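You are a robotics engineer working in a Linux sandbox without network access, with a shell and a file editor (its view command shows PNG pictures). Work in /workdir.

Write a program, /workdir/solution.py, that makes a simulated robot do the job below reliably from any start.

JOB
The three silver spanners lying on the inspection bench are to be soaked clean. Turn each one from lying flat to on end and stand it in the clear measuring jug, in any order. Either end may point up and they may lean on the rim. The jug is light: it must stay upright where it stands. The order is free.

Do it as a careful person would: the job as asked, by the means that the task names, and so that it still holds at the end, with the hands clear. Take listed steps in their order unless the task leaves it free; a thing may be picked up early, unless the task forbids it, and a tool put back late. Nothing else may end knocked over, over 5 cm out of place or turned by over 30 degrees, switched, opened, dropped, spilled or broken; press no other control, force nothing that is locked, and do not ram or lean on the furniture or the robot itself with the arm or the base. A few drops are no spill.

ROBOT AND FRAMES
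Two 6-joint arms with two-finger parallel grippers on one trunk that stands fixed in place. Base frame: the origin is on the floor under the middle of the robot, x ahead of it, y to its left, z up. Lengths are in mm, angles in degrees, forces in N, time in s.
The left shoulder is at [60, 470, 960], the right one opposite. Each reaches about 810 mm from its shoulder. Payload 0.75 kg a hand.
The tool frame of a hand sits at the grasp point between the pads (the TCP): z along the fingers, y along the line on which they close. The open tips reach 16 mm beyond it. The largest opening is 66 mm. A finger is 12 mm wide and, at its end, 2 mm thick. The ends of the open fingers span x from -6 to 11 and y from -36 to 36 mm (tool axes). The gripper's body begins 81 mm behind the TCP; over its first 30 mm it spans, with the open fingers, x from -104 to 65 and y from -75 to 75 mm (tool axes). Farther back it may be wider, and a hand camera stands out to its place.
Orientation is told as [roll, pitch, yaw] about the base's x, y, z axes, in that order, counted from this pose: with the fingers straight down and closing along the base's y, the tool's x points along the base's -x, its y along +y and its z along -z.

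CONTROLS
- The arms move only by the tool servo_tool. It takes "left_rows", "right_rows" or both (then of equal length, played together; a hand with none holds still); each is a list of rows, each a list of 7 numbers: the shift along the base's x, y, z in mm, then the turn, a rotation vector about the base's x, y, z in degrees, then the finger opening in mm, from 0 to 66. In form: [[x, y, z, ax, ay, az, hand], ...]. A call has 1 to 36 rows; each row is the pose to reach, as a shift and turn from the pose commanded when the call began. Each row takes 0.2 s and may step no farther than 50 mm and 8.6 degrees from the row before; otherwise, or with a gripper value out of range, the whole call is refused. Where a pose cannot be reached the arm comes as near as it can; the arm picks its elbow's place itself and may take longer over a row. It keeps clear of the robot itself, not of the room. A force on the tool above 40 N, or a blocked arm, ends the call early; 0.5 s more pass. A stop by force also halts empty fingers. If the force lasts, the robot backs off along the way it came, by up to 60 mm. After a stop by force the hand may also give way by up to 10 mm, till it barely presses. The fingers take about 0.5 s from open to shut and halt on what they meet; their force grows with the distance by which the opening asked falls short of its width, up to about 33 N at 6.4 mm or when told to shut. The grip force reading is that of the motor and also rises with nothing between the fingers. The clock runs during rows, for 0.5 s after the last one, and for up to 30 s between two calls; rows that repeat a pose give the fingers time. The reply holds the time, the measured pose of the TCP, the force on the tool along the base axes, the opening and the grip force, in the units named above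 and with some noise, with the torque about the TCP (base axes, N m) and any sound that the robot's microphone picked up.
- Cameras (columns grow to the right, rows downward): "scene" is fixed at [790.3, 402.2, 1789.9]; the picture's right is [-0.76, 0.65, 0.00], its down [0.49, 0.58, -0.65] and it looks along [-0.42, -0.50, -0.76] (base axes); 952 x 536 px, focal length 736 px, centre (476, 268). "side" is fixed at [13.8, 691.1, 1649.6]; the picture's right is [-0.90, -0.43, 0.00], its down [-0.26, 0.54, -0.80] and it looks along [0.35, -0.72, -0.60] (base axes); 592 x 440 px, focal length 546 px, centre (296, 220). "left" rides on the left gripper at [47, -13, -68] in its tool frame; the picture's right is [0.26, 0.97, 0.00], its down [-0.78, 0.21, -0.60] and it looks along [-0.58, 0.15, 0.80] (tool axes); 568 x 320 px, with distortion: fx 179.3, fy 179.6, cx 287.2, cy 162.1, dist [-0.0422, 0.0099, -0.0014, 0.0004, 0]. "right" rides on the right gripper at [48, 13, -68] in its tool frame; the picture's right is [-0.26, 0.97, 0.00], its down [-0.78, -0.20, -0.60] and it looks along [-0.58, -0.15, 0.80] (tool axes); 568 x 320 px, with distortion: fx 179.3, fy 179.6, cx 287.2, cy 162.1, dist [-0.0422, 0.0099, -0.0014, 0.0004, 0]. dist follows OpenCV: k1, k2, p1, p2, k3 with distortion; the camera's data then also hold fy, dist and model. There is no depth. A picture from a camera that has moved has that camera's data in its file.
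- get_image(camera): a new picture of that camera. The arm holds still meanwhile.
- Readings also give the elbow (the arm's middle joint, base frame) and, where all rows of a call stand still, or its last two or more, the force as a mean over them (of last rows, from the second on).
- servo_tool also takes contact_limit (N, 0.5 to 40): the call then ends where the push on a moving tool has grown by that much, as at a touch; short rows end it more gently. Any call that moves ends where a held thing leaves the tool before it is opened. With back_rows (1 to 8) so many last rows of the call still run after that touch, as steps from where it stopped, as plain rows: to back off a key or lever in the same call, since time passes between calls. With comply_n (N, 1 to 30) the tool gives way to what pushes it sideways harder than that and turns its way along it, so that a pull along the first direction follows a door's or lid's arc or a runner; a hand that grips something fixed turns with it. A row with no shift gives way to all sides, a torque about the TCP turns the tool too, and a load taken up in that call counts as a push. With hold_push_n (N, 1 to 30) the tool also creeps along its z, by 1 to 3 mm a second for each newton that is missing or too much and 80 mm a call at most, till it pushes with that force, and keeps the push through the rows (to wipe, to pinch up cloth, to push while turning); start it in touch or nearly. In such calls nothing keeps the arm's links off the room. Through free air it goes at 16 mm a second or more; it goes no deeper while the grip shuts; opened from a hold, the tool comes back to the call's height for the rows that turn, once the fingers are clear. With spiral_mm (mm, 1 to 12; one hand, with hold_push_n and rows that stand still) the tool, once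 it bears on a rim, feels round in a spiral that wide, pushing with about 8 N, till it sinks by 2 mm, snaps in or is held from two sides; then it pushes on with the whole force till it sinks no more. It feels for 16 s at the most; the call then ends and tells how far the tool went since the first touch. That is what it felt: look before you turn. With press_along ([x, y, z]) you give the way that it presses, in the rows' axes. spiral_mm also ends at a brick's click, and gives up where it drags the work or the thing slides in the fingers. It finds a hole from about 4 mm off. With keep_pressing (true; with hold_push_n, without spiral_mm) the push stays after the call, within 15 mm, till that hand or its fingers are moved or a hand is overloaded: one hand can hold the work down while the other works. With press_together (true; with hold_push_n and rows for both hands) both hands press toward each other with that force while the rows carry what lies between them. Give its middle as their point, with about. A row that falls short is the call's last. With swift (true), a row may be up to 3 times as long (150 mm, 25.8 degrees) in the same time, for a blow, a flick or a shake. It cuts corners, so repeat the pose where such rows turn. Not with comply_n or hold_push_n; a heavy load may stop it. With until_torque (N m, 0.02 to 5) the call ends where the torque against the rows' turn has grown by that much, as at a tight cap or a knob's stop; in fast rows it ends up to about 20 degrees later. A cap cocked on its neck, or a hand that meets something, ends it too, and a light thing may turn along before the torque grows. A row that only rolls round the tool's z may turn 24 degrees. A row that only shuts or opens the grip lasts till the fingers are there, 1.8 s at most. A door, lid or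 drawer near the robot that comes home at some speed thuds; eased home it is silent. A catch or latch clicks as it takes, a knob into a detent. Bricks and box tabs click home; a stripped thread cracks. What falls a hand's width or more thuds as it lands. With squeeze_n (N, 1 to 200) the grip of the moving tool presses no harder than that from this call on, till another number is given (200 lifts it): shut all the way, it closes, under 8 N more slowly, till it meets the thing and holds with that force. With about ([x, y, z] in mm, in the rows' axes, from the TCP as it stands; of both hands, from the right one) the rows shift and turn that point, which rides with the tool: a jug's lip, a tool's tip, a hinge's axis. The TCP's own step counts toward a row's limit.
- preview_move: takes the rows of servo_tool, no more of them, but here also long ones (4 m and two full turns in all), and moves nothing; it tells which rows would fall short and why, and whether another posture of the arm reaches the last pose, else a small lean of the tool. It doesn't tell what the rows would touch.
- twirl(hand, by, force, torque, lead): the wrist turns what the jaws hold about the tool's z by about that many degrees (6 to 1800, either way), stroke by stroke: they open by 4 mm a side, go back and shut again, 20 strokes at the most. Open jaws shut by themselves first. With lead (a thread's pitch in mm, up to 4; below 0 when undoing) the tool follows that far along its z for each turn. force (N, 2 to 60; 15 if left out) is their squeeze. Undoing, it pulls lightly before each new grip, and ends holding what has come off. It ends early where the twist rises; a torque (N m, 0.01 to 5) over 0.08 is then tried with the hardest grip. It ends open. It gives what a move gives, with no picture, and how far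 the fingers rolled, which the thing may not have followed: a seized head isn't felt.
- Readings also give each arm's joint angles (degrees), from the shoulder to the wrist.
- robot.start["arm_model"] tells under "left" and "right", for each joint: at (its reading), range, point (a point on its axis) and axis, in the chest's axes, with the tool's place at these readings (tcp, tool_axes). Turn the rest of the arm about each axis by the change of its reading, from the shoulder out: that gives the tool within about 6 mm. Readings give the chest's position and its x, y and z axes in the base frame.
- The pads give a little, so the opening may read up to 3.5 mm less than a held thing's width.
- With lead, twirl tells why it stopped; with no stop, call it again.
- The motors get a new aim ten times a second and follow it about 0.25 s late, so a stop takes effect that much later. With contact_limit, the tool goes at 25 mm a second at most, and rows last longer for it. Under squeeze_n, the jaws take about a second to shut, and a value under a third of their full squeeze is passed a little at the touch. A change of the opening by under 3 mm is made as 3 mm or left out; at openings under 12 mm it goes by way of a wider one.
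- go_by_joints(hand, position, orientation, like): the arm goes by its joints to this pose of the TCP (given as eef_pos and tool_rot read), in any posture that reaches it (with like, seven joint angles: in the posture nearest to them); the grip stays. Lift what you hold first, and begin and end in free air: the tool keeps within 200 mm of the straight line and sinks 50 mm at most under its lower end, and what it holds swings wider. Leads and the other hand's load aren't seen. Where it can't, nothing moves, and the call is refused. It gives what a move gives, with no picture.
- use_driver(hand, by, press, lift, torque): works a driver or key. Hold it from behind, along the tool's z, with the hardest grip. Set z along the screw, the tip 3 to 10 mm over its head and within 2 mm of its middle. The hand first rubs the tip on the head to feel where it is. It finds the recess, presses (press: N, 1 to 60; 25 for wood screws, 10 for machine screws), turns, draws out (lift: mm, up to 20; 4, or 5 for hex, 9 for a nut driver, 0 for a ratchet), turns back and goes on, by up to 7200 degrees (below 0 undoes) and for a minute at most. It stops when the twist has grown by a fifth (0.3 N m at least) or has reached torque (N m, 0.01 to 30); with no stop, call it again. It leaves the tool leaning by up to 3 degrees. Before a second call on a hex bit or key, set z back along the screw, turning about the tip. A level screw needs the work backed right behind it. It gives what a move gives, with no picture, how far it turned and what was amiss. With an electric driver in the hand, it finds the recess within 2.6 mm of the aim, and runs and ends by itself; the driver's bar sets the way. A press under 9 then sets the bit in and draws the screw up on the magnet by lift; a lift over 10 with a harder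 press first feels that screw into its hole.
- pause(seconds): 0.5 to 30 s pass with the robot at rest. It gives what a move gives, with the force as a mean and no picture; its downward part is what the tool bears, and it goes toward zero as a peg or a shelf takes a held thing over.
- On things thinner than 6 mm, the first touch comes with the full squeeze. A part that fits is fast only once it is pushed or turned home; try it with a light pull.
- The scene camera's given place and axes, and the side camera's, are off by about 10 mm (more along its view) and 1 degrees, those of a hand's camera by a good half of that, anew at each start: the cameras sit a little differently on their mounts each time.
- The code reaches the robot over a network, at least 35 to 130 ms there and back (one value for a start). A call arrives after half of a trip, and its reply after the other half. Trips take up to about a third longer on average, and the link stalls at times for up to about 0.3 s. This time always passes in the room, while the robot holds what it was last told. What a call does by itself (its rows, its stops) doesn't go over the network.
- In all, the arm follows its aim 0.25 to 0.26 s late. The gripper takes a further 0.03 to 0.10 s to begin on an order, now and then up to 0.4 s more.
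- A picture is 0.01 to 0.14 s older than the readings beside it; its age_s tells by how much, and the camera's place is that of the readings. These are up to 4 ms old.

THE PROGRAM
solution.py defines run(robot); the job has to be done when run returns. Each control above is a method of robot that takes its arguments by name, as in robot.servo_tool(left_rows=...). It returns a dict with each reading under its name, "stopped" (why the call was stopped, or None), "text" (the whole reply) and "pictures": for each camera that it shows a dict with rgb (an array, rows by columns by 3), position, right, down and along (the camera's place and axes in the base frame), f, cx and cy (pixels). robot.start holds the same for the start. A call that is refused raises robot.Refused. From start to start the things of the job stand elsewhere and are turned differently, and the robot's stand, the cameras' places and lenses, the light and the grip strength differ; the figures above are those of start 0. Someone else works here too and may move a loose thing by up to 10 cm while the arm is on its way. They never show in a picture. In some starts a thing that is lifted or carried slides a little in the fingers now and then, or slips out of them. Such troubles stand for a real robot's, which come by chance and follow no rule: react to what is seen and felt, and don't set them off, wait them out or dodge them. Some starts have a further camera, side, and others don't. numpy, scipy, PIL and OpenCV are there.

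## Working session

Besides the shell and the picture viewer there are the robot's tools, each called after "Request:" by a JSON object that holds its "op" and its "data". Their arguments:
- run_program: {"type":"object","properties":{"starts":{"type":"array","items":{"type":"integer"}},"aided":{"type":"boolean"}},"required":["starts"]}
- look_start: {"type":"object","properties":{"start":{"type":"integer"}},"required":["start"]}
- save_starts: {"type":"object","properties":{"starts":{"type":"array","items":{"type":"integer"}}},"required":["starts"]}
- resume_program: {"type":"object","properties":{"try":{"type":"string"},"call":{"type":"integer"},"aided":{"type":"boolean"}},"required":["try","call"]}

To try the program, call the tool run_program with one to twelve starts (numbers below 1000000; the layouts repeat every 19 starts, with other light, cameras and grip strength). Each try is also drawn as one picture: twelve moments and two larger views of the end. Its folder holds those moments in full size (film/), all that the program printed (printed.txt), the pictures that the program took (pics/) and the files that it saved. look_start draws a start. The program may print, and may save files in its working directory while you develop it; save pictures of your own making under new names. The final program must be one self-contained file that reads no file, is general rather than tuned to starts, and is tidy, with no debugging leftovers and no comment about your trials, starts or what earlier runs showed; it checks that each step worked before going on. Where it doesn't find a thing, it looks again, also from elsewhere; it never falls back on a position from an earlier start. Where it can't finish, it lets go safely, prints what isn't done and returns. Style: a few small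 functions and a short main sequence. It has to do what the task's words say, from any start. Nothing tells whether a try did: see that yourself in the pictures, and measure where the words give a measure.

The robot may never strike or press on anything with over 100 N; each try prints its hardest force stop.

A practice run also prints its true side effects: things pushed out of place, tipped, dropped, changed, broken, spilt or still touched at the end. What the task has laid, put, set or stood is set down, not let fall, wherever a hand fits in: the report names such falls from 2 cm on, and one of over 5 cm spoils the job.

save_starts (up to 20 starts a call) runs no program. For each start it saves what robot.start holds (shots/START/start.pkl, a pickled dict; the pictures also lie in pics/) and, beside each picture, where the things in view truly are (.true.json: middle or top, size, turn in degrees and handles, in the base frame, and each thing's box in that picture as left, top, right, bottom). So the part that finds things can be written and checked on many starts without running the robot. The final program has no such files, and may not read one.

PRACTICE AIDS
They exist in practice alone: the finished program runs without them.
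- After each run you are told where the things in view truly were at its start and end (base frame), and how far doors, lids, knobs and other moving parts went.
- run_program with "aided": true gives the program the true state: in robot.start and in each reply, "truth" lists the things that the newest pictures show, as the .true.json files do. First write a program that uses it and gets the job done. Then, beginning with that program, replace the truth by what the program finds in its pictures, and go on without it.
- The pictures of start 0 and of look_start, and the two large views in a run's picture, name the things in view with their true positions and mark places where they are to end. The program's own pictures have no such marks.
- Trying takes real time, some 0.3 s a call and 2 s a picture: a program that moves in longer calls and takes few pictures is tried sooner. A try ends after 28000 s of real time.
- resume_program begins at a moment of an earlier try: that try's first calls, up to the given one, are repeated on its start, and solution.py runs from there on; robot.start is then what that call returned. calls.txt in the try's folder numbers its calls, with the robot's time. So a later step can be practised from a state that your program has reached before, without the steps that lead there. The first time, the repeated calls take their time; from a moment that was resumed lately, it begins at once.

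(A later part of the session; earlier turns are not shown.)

```bash
cd /workdir; cat src/b_vision.py
```

```text
# ---------------------------------------------------------------- seeing

def strokes(points, step):
    """Cuts a polyline into short pieces of equal length."""
    points = np.asarray(points, float)
    run = np.r_[0, np.cumsum(norm(np.diff(points, axis=0), axis=1))]
    cuts = np.linspace(0, run[-1], max(2, round(run[-1] / step) + 1))
    line = np.stack([np.interp(cuts, run, column) for column in points.T], 1)
    return np.stack([line[:-1], line[1:]], 1)


def arc(centre, radius, first=0, last=360):
    return centre + radius * heading(np.linspace(first, last, 60))


def spanner_outline(size):
    """The edges of shank, ring and fork, each running with the metal on its left."""
    half, ring, head = LENGTHS[size] / 2, 0.7 * size + 1.4, 1.16 * size
    along = np.linspace(2 * ring - half, half - 2.1 * size, 8)
    width = size * np.array([0.45, 0.45, 0.46, 0.46, 0.47, 0.49, 0.54, 0.67])
    shank = [strokes(vec(along, -side * width)[::side], 7) for side in (1, -1)]
    slot = size * vec([0.9, -0.26, -0.53, -0.26, 0.9], [-0.52, -0.52, 0, 0.52, 0.52])
    fork = np.r_[arc((0, 0, 0), head, -130, -39), slot, arc((0, 0, 0), head, 39, 130)]
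    return [np.concatenate(shank), strokes(arc((ring - half, 0, 0), ring, 40, 320), 4),
            strokes(place(frame((half - 1.05 * size, 0.16 * size, 0), (0, 0, 16)), fork), 4)]


def silhouette(size, eye):
    """The outline as seen from a point so near that the spanner's thickness shows."""
    parts = []
    for part, thickness in zip(spanner_outline(size), (0.18, 0.64, 0.4)):
        inward = np.cross(vec(z=1), part[:, 1] - part[:, 0])
        face = np.sign(np.sum(inward * (eye - part[:, 0]), 1) * eye[2])
        parts.append(part + vec(z=face * size * thickness / 2)[:, None])
    return parts


def jug_outline(eye):
    """Rim, foot and flanks of the jug as seen from a point in its own frame."""
    slant = (JUG_FOOT + (JUG_RIM - JUG_FOOT) * eye[2] / JUG_HEIGHT) / norm(eye[:2])
    sides = heading(bearing(eye) + np.degrees(np.arccos(min(slant, 0.95))) * np.array([1, -1]))
    flanks = [strokes([side * JUG_FOOT, side * JUG_RIM + vec(z=JUG_HEIGHT)], 7) for side in sides]
    return [strokes(arc((0, 0, JUG_HEIGHT), JUG_RIM), 7), strokes(arc((0, 0, 2), JUG_FOOT), 7), np.concatenate(flanks)]


class View:
    """A picture with its camera, ready for matching outlines against its edges."""

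    def __init__(self, picture):
        self.lens, self.rgb, self.blurred = picture, np.uint8(picture["rgb"]), {}
        self.focal = np.array([picture["f"], picture.get("fy", picture["f"])])
        self.centre = np.array([picture["cx"], picture["cy"]]) - 0.5
        self.dist = np.array(picture.get("dist", np.zeros(5)), float)
        self.pose = frame(picture["position"])
        self.pose[:3, :3] = np.c_[picture["right"], picture["down"], picture["along"]]
        self.grey = cv2.GaussianBlur(self.rgb.astype(np.float32).mean(2), (0, 0), 0.6)
        red, green, blue = cv2.split(cv2.GaussianBlur(self.rgb.astype(np.float32), (0, 0), 0.9))
        self.green = (2 * green - red - blue) / (red + green + blue + 60) / 0.012
        self.colour = np.dstack([np.log(self.grey + 8) / 0.2, self.green])
        self.clear, self.pivot = np.ones(self.grey.shape, np.uint8), spot(self.pose)
        gx, gy = cv2.Scharr(self.grey, -1, 1, 0) / 32, cv2.Scharr(self.grey, -1, 0, 1) / 32
        power = gx * gx + gy * gy
        self.edges = np.dstack([gy * gy - gx * gx, -2 * gx * gy]) / (power + 8 * np.percentile(power, 30) + 0.3)[..., None]

    def project(self, poses, points):
        """Columns and rows of the points at each pose."""
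        x, y, z = np.moveaxis(np.float32(inv(self.pose) @ poses)[..., :3, :] @ np.float32(np.c_[points, np.ones(len(points))].T), -2, 0)
        x, y = np.where(z > 5, x, 1e3) / np.maximum(z, 5), y / np.maximum(z, 5)
        k1, k2, p1, p2, _, fx, fy, cx, cy = np.float32([*self.dist, *self.focal, *self.centre])
        r = np.minimum(x * x + y * y, 6)
        bulge = 1 + k1 * r + k2 * r * r + 2 * p1 * y + 2 * p2 * x
        return cx + fx * (x * bulge + p2 * r), cy + fy * (y * bulge + p1 * r)

    def hide(self, pose, points):
        """Leaves out what lies behind a convex body."""
        ahead = points[place(inv(self.pose) @ pose, points)[:, 2] > 6]
        if len(ahead):
            cv2.fillConvexPoly(self.clear, cv2.convexHull(np.int32(np.stack(self.project(pose, ahead), 1))), 0)
            self.edges, self.blurred = self.edges * cv2.erode(self.clear, None, iterations=2)[..., None], {}

    def shows(self, poses, points):
        return cv2.remap(self.clear, *self.project(poses.reshape(-1, 4, 4), points), cv2.INTER_NEAREST) > 0

    def on_bench(self, pixels):
        """Where the pixels lie if they show something as high as a lying spanner."""
        flat = cv2.undistortPoints((pixels.reshape(-1, 1, 2) - self.centre) / self.focal, np.eye(3), self.dist)
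        rays = vec(*flat[:, 0].T, 1) @ self.pose[:3, :3].T
        return spot(self.pose) + rays * (BENCH + 6 - self.pose[2, 3]) / np.minimum(rays[:, 2:], -0.01)

    def contrast(self, poses, parts):
        """For each pose and part: how well steel inside the outline stands out from the pale green bench."""
        pieces = np.concatenate(parts)
        inward = unit(np.cross(vec(z=1), pieces[:, 1] - pieces[:, 0]))
        inside, outside = (cv2.remap(self.colour, *self.project(poses, pieces.mean(1) + step * inward), cv2.INTER_LINEAR)
                           for step in (2.5, -6))
        ground = np.median(outside[:, ::5], axis=1, keepdims=True)
        ground = ground + np.clip(outside - ground, -2, 0) * (0.7, 0)
        inside, outside = inside - ground, outside - ground
        steel = np.clip(0.6 - np.mean(np.tanh(inside[..., 1]), 1, keepdims=True), 0, 1) * (ground[:, :1, 1] < PRESS_GREEN)
        fit = np.exp(-outside[..., 0] ** 2 - outside[..., 1] ** 2) - np.exp(-inside[..., 0] ** 2 - inside[..., 1] ** 2)
        return by_part(fit, parts) * steel

    def match(self, poses, parts, blur):
        """For each pose and part: how well the picture's edges run along the outline."""
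        if blur not in self.blurred:
            self.blurred[blur] = cv2.GaussianBlur(self.edges, (0, 0), blur) - 0.7 * cv2.GaussianBlur(self.edges, (0, 0), 3 * blur)
        u, v = self.project(poses, np.concatenate(parts).swapaxes(0, 1).reshape(-1, 3))
        (u, next_u), (v, next_v) = np.hsplit(u, 2), np.hsplit(v, 2)
        du, dv = next_u - u, next_v - v
        seen = cv2.remap(self.blurred[blur], u + du / 2, v + dv / 2, cv2.INTER_LINEAR)
        return by_part((seen[..., 0] * (du * du - dv * dv) + seen[..., 1] * 2 * du * dv) / (du * du + dv * dv + 1e-6), parts)


def by_part(fit, parts):
    return np.stack([piece.mean(1) for piece in np.hsplit(fit, np.cumsum([len(part) for part in parts])[:-1])], 1)


def all_parts(fits, strict=0.5):
    """A score for a whole outline; the stricter, the more it counts that every part is seen."""
    return (1 - strict) * fits.mean(1) + strict * fits.min(1)


def best_apart(poses, score, count, gap):
    """The best of many poses, no two of them nearer than the gap."""
    value = np.concatenate([score(batch) for batch in np.array_split(poses, len(poses) // 4000 + 1)])
    for _ in range(count):
        if value.max() > 0:
            best = poses[value.argmax()]
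            value[norm(spot(poses) - spot(best), axis=1) < gap] = 0
            yield best


def find_spanners(view):
    """Things that look like lying spanners, as (score, length, pose), the best first."""
    outline = spanner_outline(17)

    def varied(pose, along, across, yaw, length):
        varied = pose @ frame(vec(along, across), vec(z=yaw))
        varied[..., :3, :3] *= abs(length[:, None, None] / LENGTHS[17]) ** np.array([1, 1.7, 1])
        return varied

    def likeness(poses, blur):
        return all_parts(view.contrast(poses, outline) + view.match(poses, outline, blur))

    lines = cv2.createLineSegmentDetector().detect(np.uint8(view.grey))[0]
    ends = view.on_bench(np.zeros(4) if lines is None else lines).reshape(-1, 2, 3)
    seeds = [frame((a + b) / 2, vec(z=bearing(b - a))) for a, b in ends
             if 40 < norm(b - a) < 220 and np.all((a[:2] > WORK_AREA[0]) & (a[:2] < WORK_AREA[1]))]
    if not seeds:
        return []
    seeds = varied(np.array(seeds)[:, None], *grid(np.arange(-49, 50, 7), (-7, 0, 7), (0, 180), (175, 195, 215)).T)
    found = []
    for seed in best_apart(seeds.reshape(-1, 4, 4), lambda poses: view.contrast(poses, outline).mean(1), 8, 30):
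        length, start = norm(seed[:3, 0]) * LENGTHS[17], frame(spot(seed), vec(z=bearing(seed[:3, 0])))
        for side in start @ frame(turn=[(0, 0, 0), (180, 0, 0), (0, 180, 0), (0, 0, 180)]):
            x, score = search(lambda x, blur: likeness(varied(side, *(x + (0, 0, 0, length)).T), blur), (6, 2, 2, 12), (2, 2, 1, 1, 1), 100)
            if score > 0.6 and 155 < length + x[3] < 250:
                found.append((score, length + x[3], side @ frame(vec(*x[:2]), vec(z=x[2]))))
    found.sort(key=lambda item: -item[0])
    return [item for i, item in enumerate(found) if not any(overlap(item[2], other[2]) for other in found[:i])]


def overlap(first, second):
    """Whether two poses are those of one and the same spanner."""
    between = inv(first) @ second
    return abs(between[0, 3]) < 150 and abs(between[1, 3]) < 20 and abs(between[0, 0]) > 0.97


def find_jug(view, area=WORK_AREA):
    """The place within the area that looks most like the jug, as (score, pose)."""
    places = grid(*(np.arange(a, b, 4) for a, b in area.T), [BENCH])
    to_eye = spot(view.pose) - places
    outline = jug_outline(vec(np.median(norm(to_eye[:, :2], axis=1)), 0, to_eye[0, 2]))
    seeds = best_apart(frame(places, vec(z=bearing(to_eye))), lambda poses: all_parts(view.match(poses, outline, 2)), 8, 20)
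    return best_of(fit_jug(view, seed, 10, 2) for seed in seeds)


def fit_jug(view, jug, shift, tilt):
    outline = jug_outline(spot(inv(jug) @ view.pose))
    return fit(view, jug, outline, (shift, shift, 5, tilt, tilt, 0), (4, 3, 3, 2, 2, 1.5, 1.5, 1, 1, 1))


def fit_lying(view, size, pose):
    return fit(view, pose, spanner_outline(size), (12, 12, 4, 2, 2.5, 4), (4, 3, 3, 2, 2, 1.5, 1.5, 1.5), lying=True)


def fit_held(view, size, pose):
    outline = silhouette(size, spot(inv(pose) @ view.pose))
    return fit(view, pose, outline, (7, 1, 2, 1, 5, 1.5), (8, 6, 6, 4, 4, 4, 3, 3, 3, 2, 2, 2, 2), strict=0, count=500)


def fit_astride(view, size, pose):
    """Fits the shank and the nearer head of a spanner that lies between the open fingers."""
    eye = spot(inv(pose) @ view.pose)
    shank, ring, fork = silhouette(size, eye)
    blurs = (8, 6, 6, 4, 4, 3, 3, 2, 2, 2, 1.5, 1.5, 1, 1, 1)
    return fit(view, pose, [shank, fork if eye[0] > 0 else ring], (7, 6, 3, 1, 3, 3), blurs, strict=0.9, count=500)


def fit(view, pose, outline, spread, blurs, lying=False, strict=0.5, count=300):
    """Shifts and turns an outline near a pose till its parts in view lie on the picture's edges; gives (score, pose)."""
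    shown = [view.shows(pose, part[:, 0])[0] for part in outline]
    outline = [part[pieces] for part, pieces in zip(outline, shown) if pieces.mean() > 0.25]
    if not outline:
        return 0, pose
    pivot = spot(inv(pose) @ frame(view.pivot))

    def varied(x):
        return pose @ frame(x[..., :3] - np.cross(np.radians(x[..., 3:]), pivot) * (0, 0, 1), x[..., 3:])

    def score(x, blur):
        poses, doubt = varied(x), np.sum((x / np.maximum(spread, 1e-9)) ** 2, 1)
        if lying:
            return all_parts(view.match(poses, outline, blur) + view.contrast(poses, outline)) - 0.015 * doubt
        return all_parts(view.match(poses, outline, blur), strict) - 0.005 / blur * doubt

    x, value = search(score, spread, blurs, count)
    return value * np.concatenate(shown).mean() ** 0.5, varied(x)


def find_press(views):
    """The pose of the green press, which towers over everything else near the spanners, or None."""
    votes = [np.float32(np.where(view.green > PRESS_GREEN, 1, -0.7 * (view.grey > 70)))[::4, ::4].copy() for view in views]
    body, corners = fill(PRESS_BODY, 60), fill(PRESS_BODY, 1000)

    def on_green(poses):
        return sum(cv2.remap(vote, *np.divide(view.project(poses, body), 4), cv2.INTER_LINEAR).mean(1) for view, vote in zip(views, votes))

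    def covered(poses):
        total = np.zeros(len(poses))
        for view, vote in zip(views, votes):
            for i, boxes in enumerate(np.int32(np.dstack(view.project(poses, corners)) / 4 + 0.5).reshape(len(poses), -1, 8, 2)):
                mask = np.zeros(vote.shape, np.uint8)
                for box in boxes[abs(boxes).max((1, 2)) < 500]:
                    cv2.fillConvexPoly(mask, cv2.convexHull(box), 1)
                total[i] += vote[mask > 0].sum() / (np.sum(vote > 0) + 300)
        return total

    def refined(seed):
        x, score = search(lambda x, _: covered(seed @ frame(x * (1, 1, 0), x * (0, 0, 1))), (60, 60, 30), (2, 2, 1, 1, 1, 1), 200)
        return score, seed @ frame(x * (1, 1, 0), x * (0, 0, 1))

    x, y, yaw = grid(*(np.arange(a, b, 25) for a, b in WORK_AREA.T), np.arange(0, 360, 45)).T
    seeds = best_apart(frame(vec(x, y, BENCH), vec(z=yaw)), on_green, 1, 0)
    return best_of(refined(seed @ frame(turn=vec(z=yaw))) for seed in seeds for yaw in (0, 90, 180, 270))[1]


def find_mount(view, tool, opening):
    """Where the hand camera truly sits on the tool, from where it sees the fingertips; gives (score, pose)."""
    edges = [vec([12, 7, -3, -13], side * (opening / 2 + np.array([5.5, 0, 0, 1.2])), [-4, 16, 16, -24]) for side in (1, -1)]
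    outline = [strokes(edge[i:i + 2], 2) for edge in edges for i in range(3)]
    shifts = grid(np.arange(-21, 22, 1.5), np.arange(-21, 22, 1.5), np.arange(-39, 40, 2)) @ view.pose[:3, :3].T
    seeds = best_apart(frame(shifts) @ tool, lambda poses: all_parts(view.match(poses, outline, 2)), 4, 5)
    score, fingers = best_of(fit(view, seed, outline, (2, 2, 2, 0.4, 0.4, 0.4), (1.5, 1, 1, 1, 1)) for seed in [tool, *seeds])
    return score, inv(fingers) @ view.pose


def best_of(results):
    return max(results, key=lambda result: result[0], default=(0, None))
```

```bash
cd /workdir; cat src/c_plan.py
```

```text
# ---------------------------------------------------------------- planning

def euler(order, *angles):
    return Rotation.from_euler(order, np.stack(angles, -1), degrees=True)


def elbow_bend(reach):
    return np.degrees(np.arccos(np.minimum(reach / (2 * LINK), 1)))


def posture(hand, tool):
    """The wrist's distance, bearing and angle from the vertical, seen from the shoulder, and its three joint angles."""
    wrist = spot(tool) - WRIST_TO_TCP * tool[..., :3, 2] - SHOULDERS[hand]
    reach, pan, slope = norm(wrist, axis=-1), bearing(wrist), np.degrees(np.arccos(unit(wrist)[..., 2]))
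    turn = euler("ZY", pan, slope + elbow_bend(reach)).inv() * Rotation.from_matrix(tool[..., :3, :3])
    return np.concatenate([vec(reach, pan, slope), turn.as_euler("ZYZ", degrees=True)], -1)


def tool_at(hand, postures):
    reach, pan, slope, *joints = postures.T
    turn = euler("ZY", pan, slope + elbow_bend(reach)) * euler("ZYZ", *joints)
    wrist = SHOULDERS[hand] + euler("ZY", pan, slope).apply(vec(z=reach))
    return frame(wrist, turn.as_rotvec(degrees=True)) @ frame(vec(z=WRIST_TO_TCP))


def lifted(hand, tool, height):
    """The tool raised as by the shoulder alone, which keeps it in reach."""
    out = (spot(tool) - SHOULDERS[hand]) * (1, 1, 0)
    return raised(about(spot(tool), np.degrees(np.cross(out, vec(z=height)) / np.sum(out ** 2, -1, keepdims=True))) @ tool, height)


def excess(value, limit, step):
    return (np.maximum(value - limit, 0) / step) ** 2


def strain(hand, tools):
    """A cost that grows near full stretch, joint limits and a straight wrist."""
    reach, _, slope, roll, bend, twist = posture(hand, tools).T
    return (excess(reach, 540, 15) + excess(reach, 577, 2.5) + excess(230, reach, 15)
            + excess(10, slope, 0.5) + excess(slope - elbow_bend(reach), 72, 3)
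            + excess(abs(roll), 145, 8) + excess(abs(twist), 150, 8) + excess(20, bend, 4) + excess(bend, 112, 4))


def hand_points(opening):
    fingers = [((low, -opening / 2 - thick, back), (high, opening / 2 + thick, front)) for low, high, thick, back, front in
               ((-4, 9, 3, 0, 16), (-12, 17, 11, -25, -8), (-22, 25, 28, -81, -40))]
    return fill(fingers + HAND_BODY, 16)


def spanner_boxes(size):
    half, ring, head, shank = LENGTHS[size] / 2, 0.7 * size + 1.4, 1.14 * size, 0.55 * size
    return [((-half, -ring, -5), (2 * ring - half, ring, 5)), ((-half, -shank, -3), (half, shank, 3)),
            ((half - 1.8 * head, -head, -4), (half, head, 4))]


class World:
    """What is known of the bench. Standing spanners are kept by their shift from the jug."""

    def __init__(self):
        self.jug, self.press = frame(), None
        self.lying, self.standing, self.places, self.snags, self.bumps = {}, {}, [], [], []
        self.jug_lost, self.dropped, self.tries = True, set(), Counter()
        self.surveys = self.regrips = self.knocks = 0

    def missing(self):
        """The parts of the job that are not known to be done."""
        sizes = [size for size in LENGTHS if size in self.lying or size in self.dropped or size not in self.standing]
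        return [f"standing the {size} mm spanner in the jug" for size in sizes] + ["finding the jug upright"] * self.jug_lost

    def room(self, points, but=None):
        """The distance from each point to the nearest thing other than the given spanner."""
        things = [(pose, spanner_boxes(size)) for size, pose in self.lying.items() if size != but]
        things += [(self.jug @ pose, spanner_boxes(size)) for size, pose in self.standing.items()]
        things += [] if self.press is None else [(self.press, PRESS_ROOM)]
        x, y, z = np.moveaxis(points - spot(self.jug), -1, 0)
        inner, outer = (np.interp(z, (0, 125, JUG_HEIGHT), (JUG_FOOT, JUG_RIM - 1, top)) for top in (JUG_RIM, JUG_SPOUT))
        room = np.hypot(np.hypot(x, y) - np.clip(np.hypot(x, y), inner, outer), np.maximum(z - JUG_HEIGHT, 0)) - 1
        for pose, boxes in things:
            local = np.float32(np.moveaxis(place(inv(pose), points), -1, 0)).copy()
            for box in boxes:
                room = np.minimum(room, np.sqrt(sum((axis - np.clip(axis, a, b)) ** 2 for axis, a, b in zip(local, *box))))
        return room

    def gap(self, size, poses):
        """How near the spanner comes to anything else at each pose."""
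        return self.room(place(poses, fill(spanner_boxes(size), 12)), size).min(-1)

    def cost(self, hand, tools, but=None):
        return strain(hand, tools) + self.crowding(hand, tools, OPEN, but)

    def crowding(self, hand, tools, opening, but=None):
        """A cost that grows as hand and forearm come near things, or near where they were stopped."""
        points = hand_points(opening)
        wanted = np.minimum(4 + 0.2 * (FINGERTIP[2] - points[:, 2]), 22)
        reach, pan, slope = posture(hand, tools).T[:3]
        elbow = SHOULDERS[hand] + euler("ZY", pan, slope - elbow_bend(reach)).apply(vec(z=LINK))
        forearm = np.linspace(elbow, spot(tools @ frame(vec(z=-WRIST_TO_TCP))), 12, axis=1)
        room, arm_room = self.room(place(tools, points), but), self.room(forearm).min(1)
        return (excess(wanted, room, wanted / 5).max(1) + excess(3, room, 1).sum(1) + excess(60, arm_room, 10)
                + excess(25, arm_room, 2) + sum(excess(60, norm(spot(tools) - bump, axis=1), 15) for bump in self.bumps))


def grip_pose(end, offset, lean, skew=0, side=0):
    """The tool in the frame of a lying spanner; it leans toward the end that will point up (0: fork, 180: ring)."""
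    return (frame(turn=vec(z=end)) @ frame(vec(offset, 0, -6), vec(z=skew)) @ frame(turn=vec(side))
            @ frame(turn=vec(y=lean)) @ frame(turn=vec(180)) @ frame(-vec(*FINGERTIP)))


def squared(grip):
    """The grip with the shank flat against the pads and midway between them."""
    turn = np.degrees(np.cross(grip[:3, 1], vec(y=np.sign(grip[1, 1]))))
    return frame(vec(y=-grip[1, 3])) @ about(spot(grip), turn) @ grip


def face_up(spanner):
    return frame(spot(spanner), vec(z=bearing(spanner[:3, 0])))


def stand_poses(size, grip, foot, top, facing):
    """Spanners with the lower end at foot, the shank through top and the side that is away from the hand toward facing."""
    up = unit(top - foot)
    x = up * np.sign(grip[0, 0])
    y = unit(np.cross(heading(facing) * np.sign(grip[2, 2]), x))
    poses = frame(foot + up * LENGTHS[size] / 2)
    poses[..., :3, :3] = np.stack([x, y, np.cross(x, y)], -1)
    return poses


def way_in(size, grip, foot, leaning, lean, facing):
    """The spanner's poses, as shifts from the jug: from upright over the rim down to the floor, and last at rest on the rim."""
    entry, toward = foot * 0.5 - 8 * heading(facing), heading(leaning)
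    slant = toward * np.tan(np.radians(lean))[..., None]
    way = [stand_poses(size, grip, low + vec(z=height), low + vec(z=height + 1) + share * slant, facing)
           for low, height, share in ((entry, 175, 0), (entry, 120, 0.2), (entry, 70, 0.6), (foot, 30, 0.85), (foot, JUG_FLOOR, 1))]
    along = np.sum(foot * toward, -1, keepdims=True)
    to_rim = np.sqrt(abs(along ** 2 + (JUG_RIM - 6) ** 2 - np.sum(foot ** 2, -1, keepdims=True))) - along
    return way + [stand_poses(size, grip, foot + vec(z=JUG_FLOOR), foot + toward * to_rim + vec(z=JUG_HEIGHT), facing)]


def plan_stand(world, hand, size, grip, now=None):
    """The best way to stand a spanner that is held with this grip, as (cost, way in).

    It leans well away from the hand, so that it cannot topple back, and stops short of the rim, which would rock the jug.
    """
    fan = bearing(spot(world.jug) - SHOULDERS[hand])
    slot, spread = np.r_[SLOTS[len(world.standing.keys() - {size})], 0], np.array([9, 8, 12, 3, 14])

    def way(x):
        ahead, left, leaning, lean, twist = (slot + x).T
        foot = ahead[..., None] * heading(fan) + left[..., None] * heading(fan + 90)
        return way_in(size, grip, foot, fan + leaning, lean, fan + leaning + twist)

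    def score(x, _):
        entry, _, half, low, final, _ = (world.jug @ poses for poses in way(x))
        cost = 0.5 * np.sum((x / spread) ** 2, 1) + excess(18, slot[3] + x[:, 3], 1)
        cost += np.max([strain(hand, poses @ grip) for poses in (entry, half, final)], 0)
        if now is not None:
            cost += excess(abs(posture(hand, final @ grip)[:, 5] - posture(hand, now)[5]), 90, 30)
        for snag in world.snags:
            cost += excess(20, norm(spot(final)[:, :2] - snag, axis=1), 4)
        good = np.argsort(cost)[:120]
        tight = [world.gap(size, poses[good]) for poses in (half, low, final)]
        cost[good] += (world.crowding(hand, final[good] @ grip, size + 14, size)
                       + excess(9, tight[0], 5) + excess(9, tight[1], 5) + excess(8, tight[2], 2.5) - 1e6)
        return -cost - 1e6

    x, value = search(score, spread, (3, 2, 1, 1), 120)
    return -value, way(x)


def plan_drags(world, hand, size):
    """Yields (cost, grip, goal) for shifting a spanner to where another has lain. Fingers set askew turn it as they shut."""
    spanner = face_up(world.lying[size])
    kinds = grid([0, 180], [0, 18, 38], [0, 20, 32, 44], [0, -12, 12, -24, 24], [0, -6, 6])
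    grips = grip_pose(*kinds.T)
    turns = about(spot(grips @ frame(FINGERTIP)), vec(z=kinds[:, 3]))
    costs = (world.cost(hand, spanner @ grips, size) + np.sum((kinds[:, 1:] / (30, 50, 15, 5)) ** 2, 1)
             + excess(min(world.gap(size, spanner), 18), world.gap(size, spanner @ turns), 1.5))
    best = costs.argmin()
    for former, share in product(world.places, (0, 0.3)):
        goal = frame(share * (spot(spanner) - spot(former))) @ former
        cost = costs[best] + world.cost(hand, goal @ grips[best, None], size) + excess(12, world.gap(size, goal @ turns[best]), 1)
        yield cost + 2 + norm(spot(goal) - spot(spanner)) / 60, grips[best], goal @ turns[best]


def plan_pick(world, hands):
    """The next move, as (hand, size, grip, goal). With a goal, the spanner is first to be laid there, where it is easier to take.

    The shortest goes first if it can, as the fingers reach deepest into the jug for it.
    """
    options = []
    sizes = sorted(world.lying, key=lambda size: (world.tries[size] // 4, size))
    for (place_in_line, hand), (rank, size) in product(enumerate(hands), enumerate(sizes)):
        spanner, near = face_up(world.lying[size]), 52 - 1.8 * size
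        end, offset, lean = np.r_[grid([0], [near], range(-4, 38, 8)), grid([180], [near + 3, 38, 46], range(-4, 38, 8))].T
        grips = grip_pose(end, offset, lean)
        liking = 3 * place_in_line + 20 * rank + ((lean - 8) / 20) ** 4 + (offset - near) * (1 + 4 * world.regrips) / 15
        options += [(cost, hand, size, grip, grip, None) for cost, grip in zip(liking + world.cost(hand, spanner @ grips, size), grips)]
        for drag_cost, drag, goal in plan_drags(world, hand, size):
            costs = liking + drag_cost + world.cost(hand, goal @ grips, size)
            options += [(cost, hand, size, grip, drag, goal) for cost, grip in zip(costs, grips)]
    best, choice, stand_costs = np.inf, None, {}
    for cost, hand, size, grip, first_grip, goal in sorted(options, key=lambda option: option[0]):
        key = hand, size, grip.tobytes()
        if key not in stand_costs and cost + 1 < best and len(stand_costs) < 24:
            stand_costs[key] = plan_stand(world, hand, size, grip)[0]
            if cost + stand_costs[key] < best:
                best, choice = cost + stand_costs[key], (hand, size, first_grip, goal)
    return choice


def unseen(arm, tools, pose, outline):
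    """For each tool pose, the share of an outline that the hand camera would miss, if the thing lay a little off."""
    points = (np.concatenate(outline)[::3, :1] + grid([-15, 15], [-15, 15], [0])).reshape(-1, 3)
    view = arm.view if arm.held else arm.empty_view
    return 1 - view.shows(view.pose @ inv(tools @ arm.mount) @ pose, points).mean(1)


def plan_looks(world, arm, size, grip, high):
    """Tool poses much like the grip from which the whole spanner is seen: from near, or from high along with the jug."""
    spanner, heights = face_up(world.lying[size]), [160, 190, 230, 270] if high else [45, 65, 90]
    offset, lean, skew, side, height = grid([30, 60, 90], np.arange(-20, 41, 10), [0, -20, 20], np.arange(-30, 31, 15), heights).T
    grips = grip_pose(180 * (grip[0, 0] < 0), offset, lean, skew, side)
    grips = grips @ frame(vec(z=height / grips[:, 2, 2]))
    tools, unlike = spanner @ grips, np.sum((grips - grip)[:, :3, :3] ** 2, (1, 2))
    cost = 40 * unseen(arm, tools, spanner, spanner_outline(size)) + (lean / 20) ** 2
    cost += unlike + (side / 20) ** 2 + 10 * unseen(arm, tools, world.jug, jug_outline(vec(999))) if high else 8 * unlike + height / 30
    return cheapest(world, arm.hand, tools, cost)


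def cheapest(world, hand, tools, cost):
    """Yields the cheapest of the tool poses, then up to two more in free air that lie well away from those before."""
    cost = cost + strain(hand, tools)
    for count in range(3):
        good = np.argsort(cost)[:250]
        crowding = world.crowding(hand, tools[good], 66)
        best = np.argmin(cost[good] + crowding)
        if count == 0 or crowding[best] < 20:
            yield tools[good[best]]
        cost += excess(150, norm(spot(tools) - spot(tools[good[best]]), axis=1), 20)


def exposure(world, arm, tools):
    """A cost that grows as a load is carried high, or away from the middle of the things on the bench and so toward its edges."""
    if not arm.held:
        return np.zeros(len(tools))
    middle = np.mean([spot(pose) for pose in (world.jug, world.press, *world.places) if pose is not None], 0)
    away = spot(tools @ inv(arm.grip)) - middle
    return excess(norm(away[:, :2], axis=1), 30, 40) + excess(away[:, 2], 220, 80)


def plan_jug_looks(world, arm, tool):
    """Places over the bench for the tool, turned much as it is, from which the jug is seen past fingers and load."""
    back, aside, height, dip, swing = grid(range(0, 241, 30), range(-180, 181, 30), range(210, 361, 30), [0, 10, 20], [0, -15, 15]).T
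    ahead = bearing(tool[:3, 2])
    places = place(frame(spot(world.jug), vec(z=ahead)), vec(-back, aside, height))
    tools = frame(places, vec(z=swing)) @ frame(turn=dip[:, None] * heading(ahead + 90)) @ frame(-spot(tool)) @ tool
    hidden = unseen(arm, tools, world.jug, jug_outline(vec(999)))
    cost = 20 * hidden + 50 * hidden ** 2 + norm(vec(back, aside, height - 180), axis=1) / 40 + (dip + abs(swing)) / 15
    cost += excess(70, world.room(place(tools, arm.load())).min(1), 8) + exposure(world, arm, tools)
    return cheapest(world, arm.hand, tools, cost)


def arched_route(arm, goal, arch, count):
    """Tool poses that lead to the goal joint by joint, bulging out, left and up. A load goes by the straight way instead."""
    first, last = posture(arm.hand, np.array([arm.tool, goal]))
    time = np.linspace(0, np.pi, count)[:, None]
    share, bulge = (1 - np.cos(time)) / 2, np.sin(time) * arch
    postures = first + share * (last - first)
    postures[:, :3] += bulge / (1, 8, -8)
    line = spot(arm.tool) + share * (spot(goal) - spot(arm.tool)) + place(frame(turn=vec(z=last[1])), bulge)
    for _ in range(12 if arm.held else 0):
        tools = tool_at(arm.hand, postures)
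        postures[:, :3] = posture(arm.hand, frame((line - spot(tools)) / 2) @ tools)[:, :3]
    return tool_at(arm.hand, postures)


def plan_route(world, arm, goal):
    """The route that best keeps arm and load clear of things, and a load low over the bench, or None."""

    def cost(arch):
        tools = arched_route(arm, goal, arch, 20)
        points = place(tools, np.r_[arm.load(), fill(HAND_BODY, 1000)])
        room = np.minimum(world.room(points), points[..., 2] - BENCH).min(1)
        wanted = np.min([room[end] + norm(points - points[end], axis=2).max(1) / 3 for end in (0, -1)], 0)
        costs = world.cost(arm.hand, tools) + excess(np.minimum(wanted, 70), room, 10) + excess(np.minimum(wanted, 40), room, 3)
        exposed = exposure(world, arm, tools)
        return costs.mean() + costs.max() / 4 + exposed.mean() + exposed.max() + np.sum((arch / 250) ** 2)

    arches = np.r_[grid([0, -60, -130], [0, -80, 80], [0, 40, 70, 110, 180]), grid([0, -60], [-200, 200], [0, 70])]
    tools = arched_route(arm, goal, min(arches, key=cost), 201)
    crowding = world.crowding(arm.hand, tools[::8], OPEN)
    return tools if crowding.max() < 150 + 2 * crowding[0] else None
```

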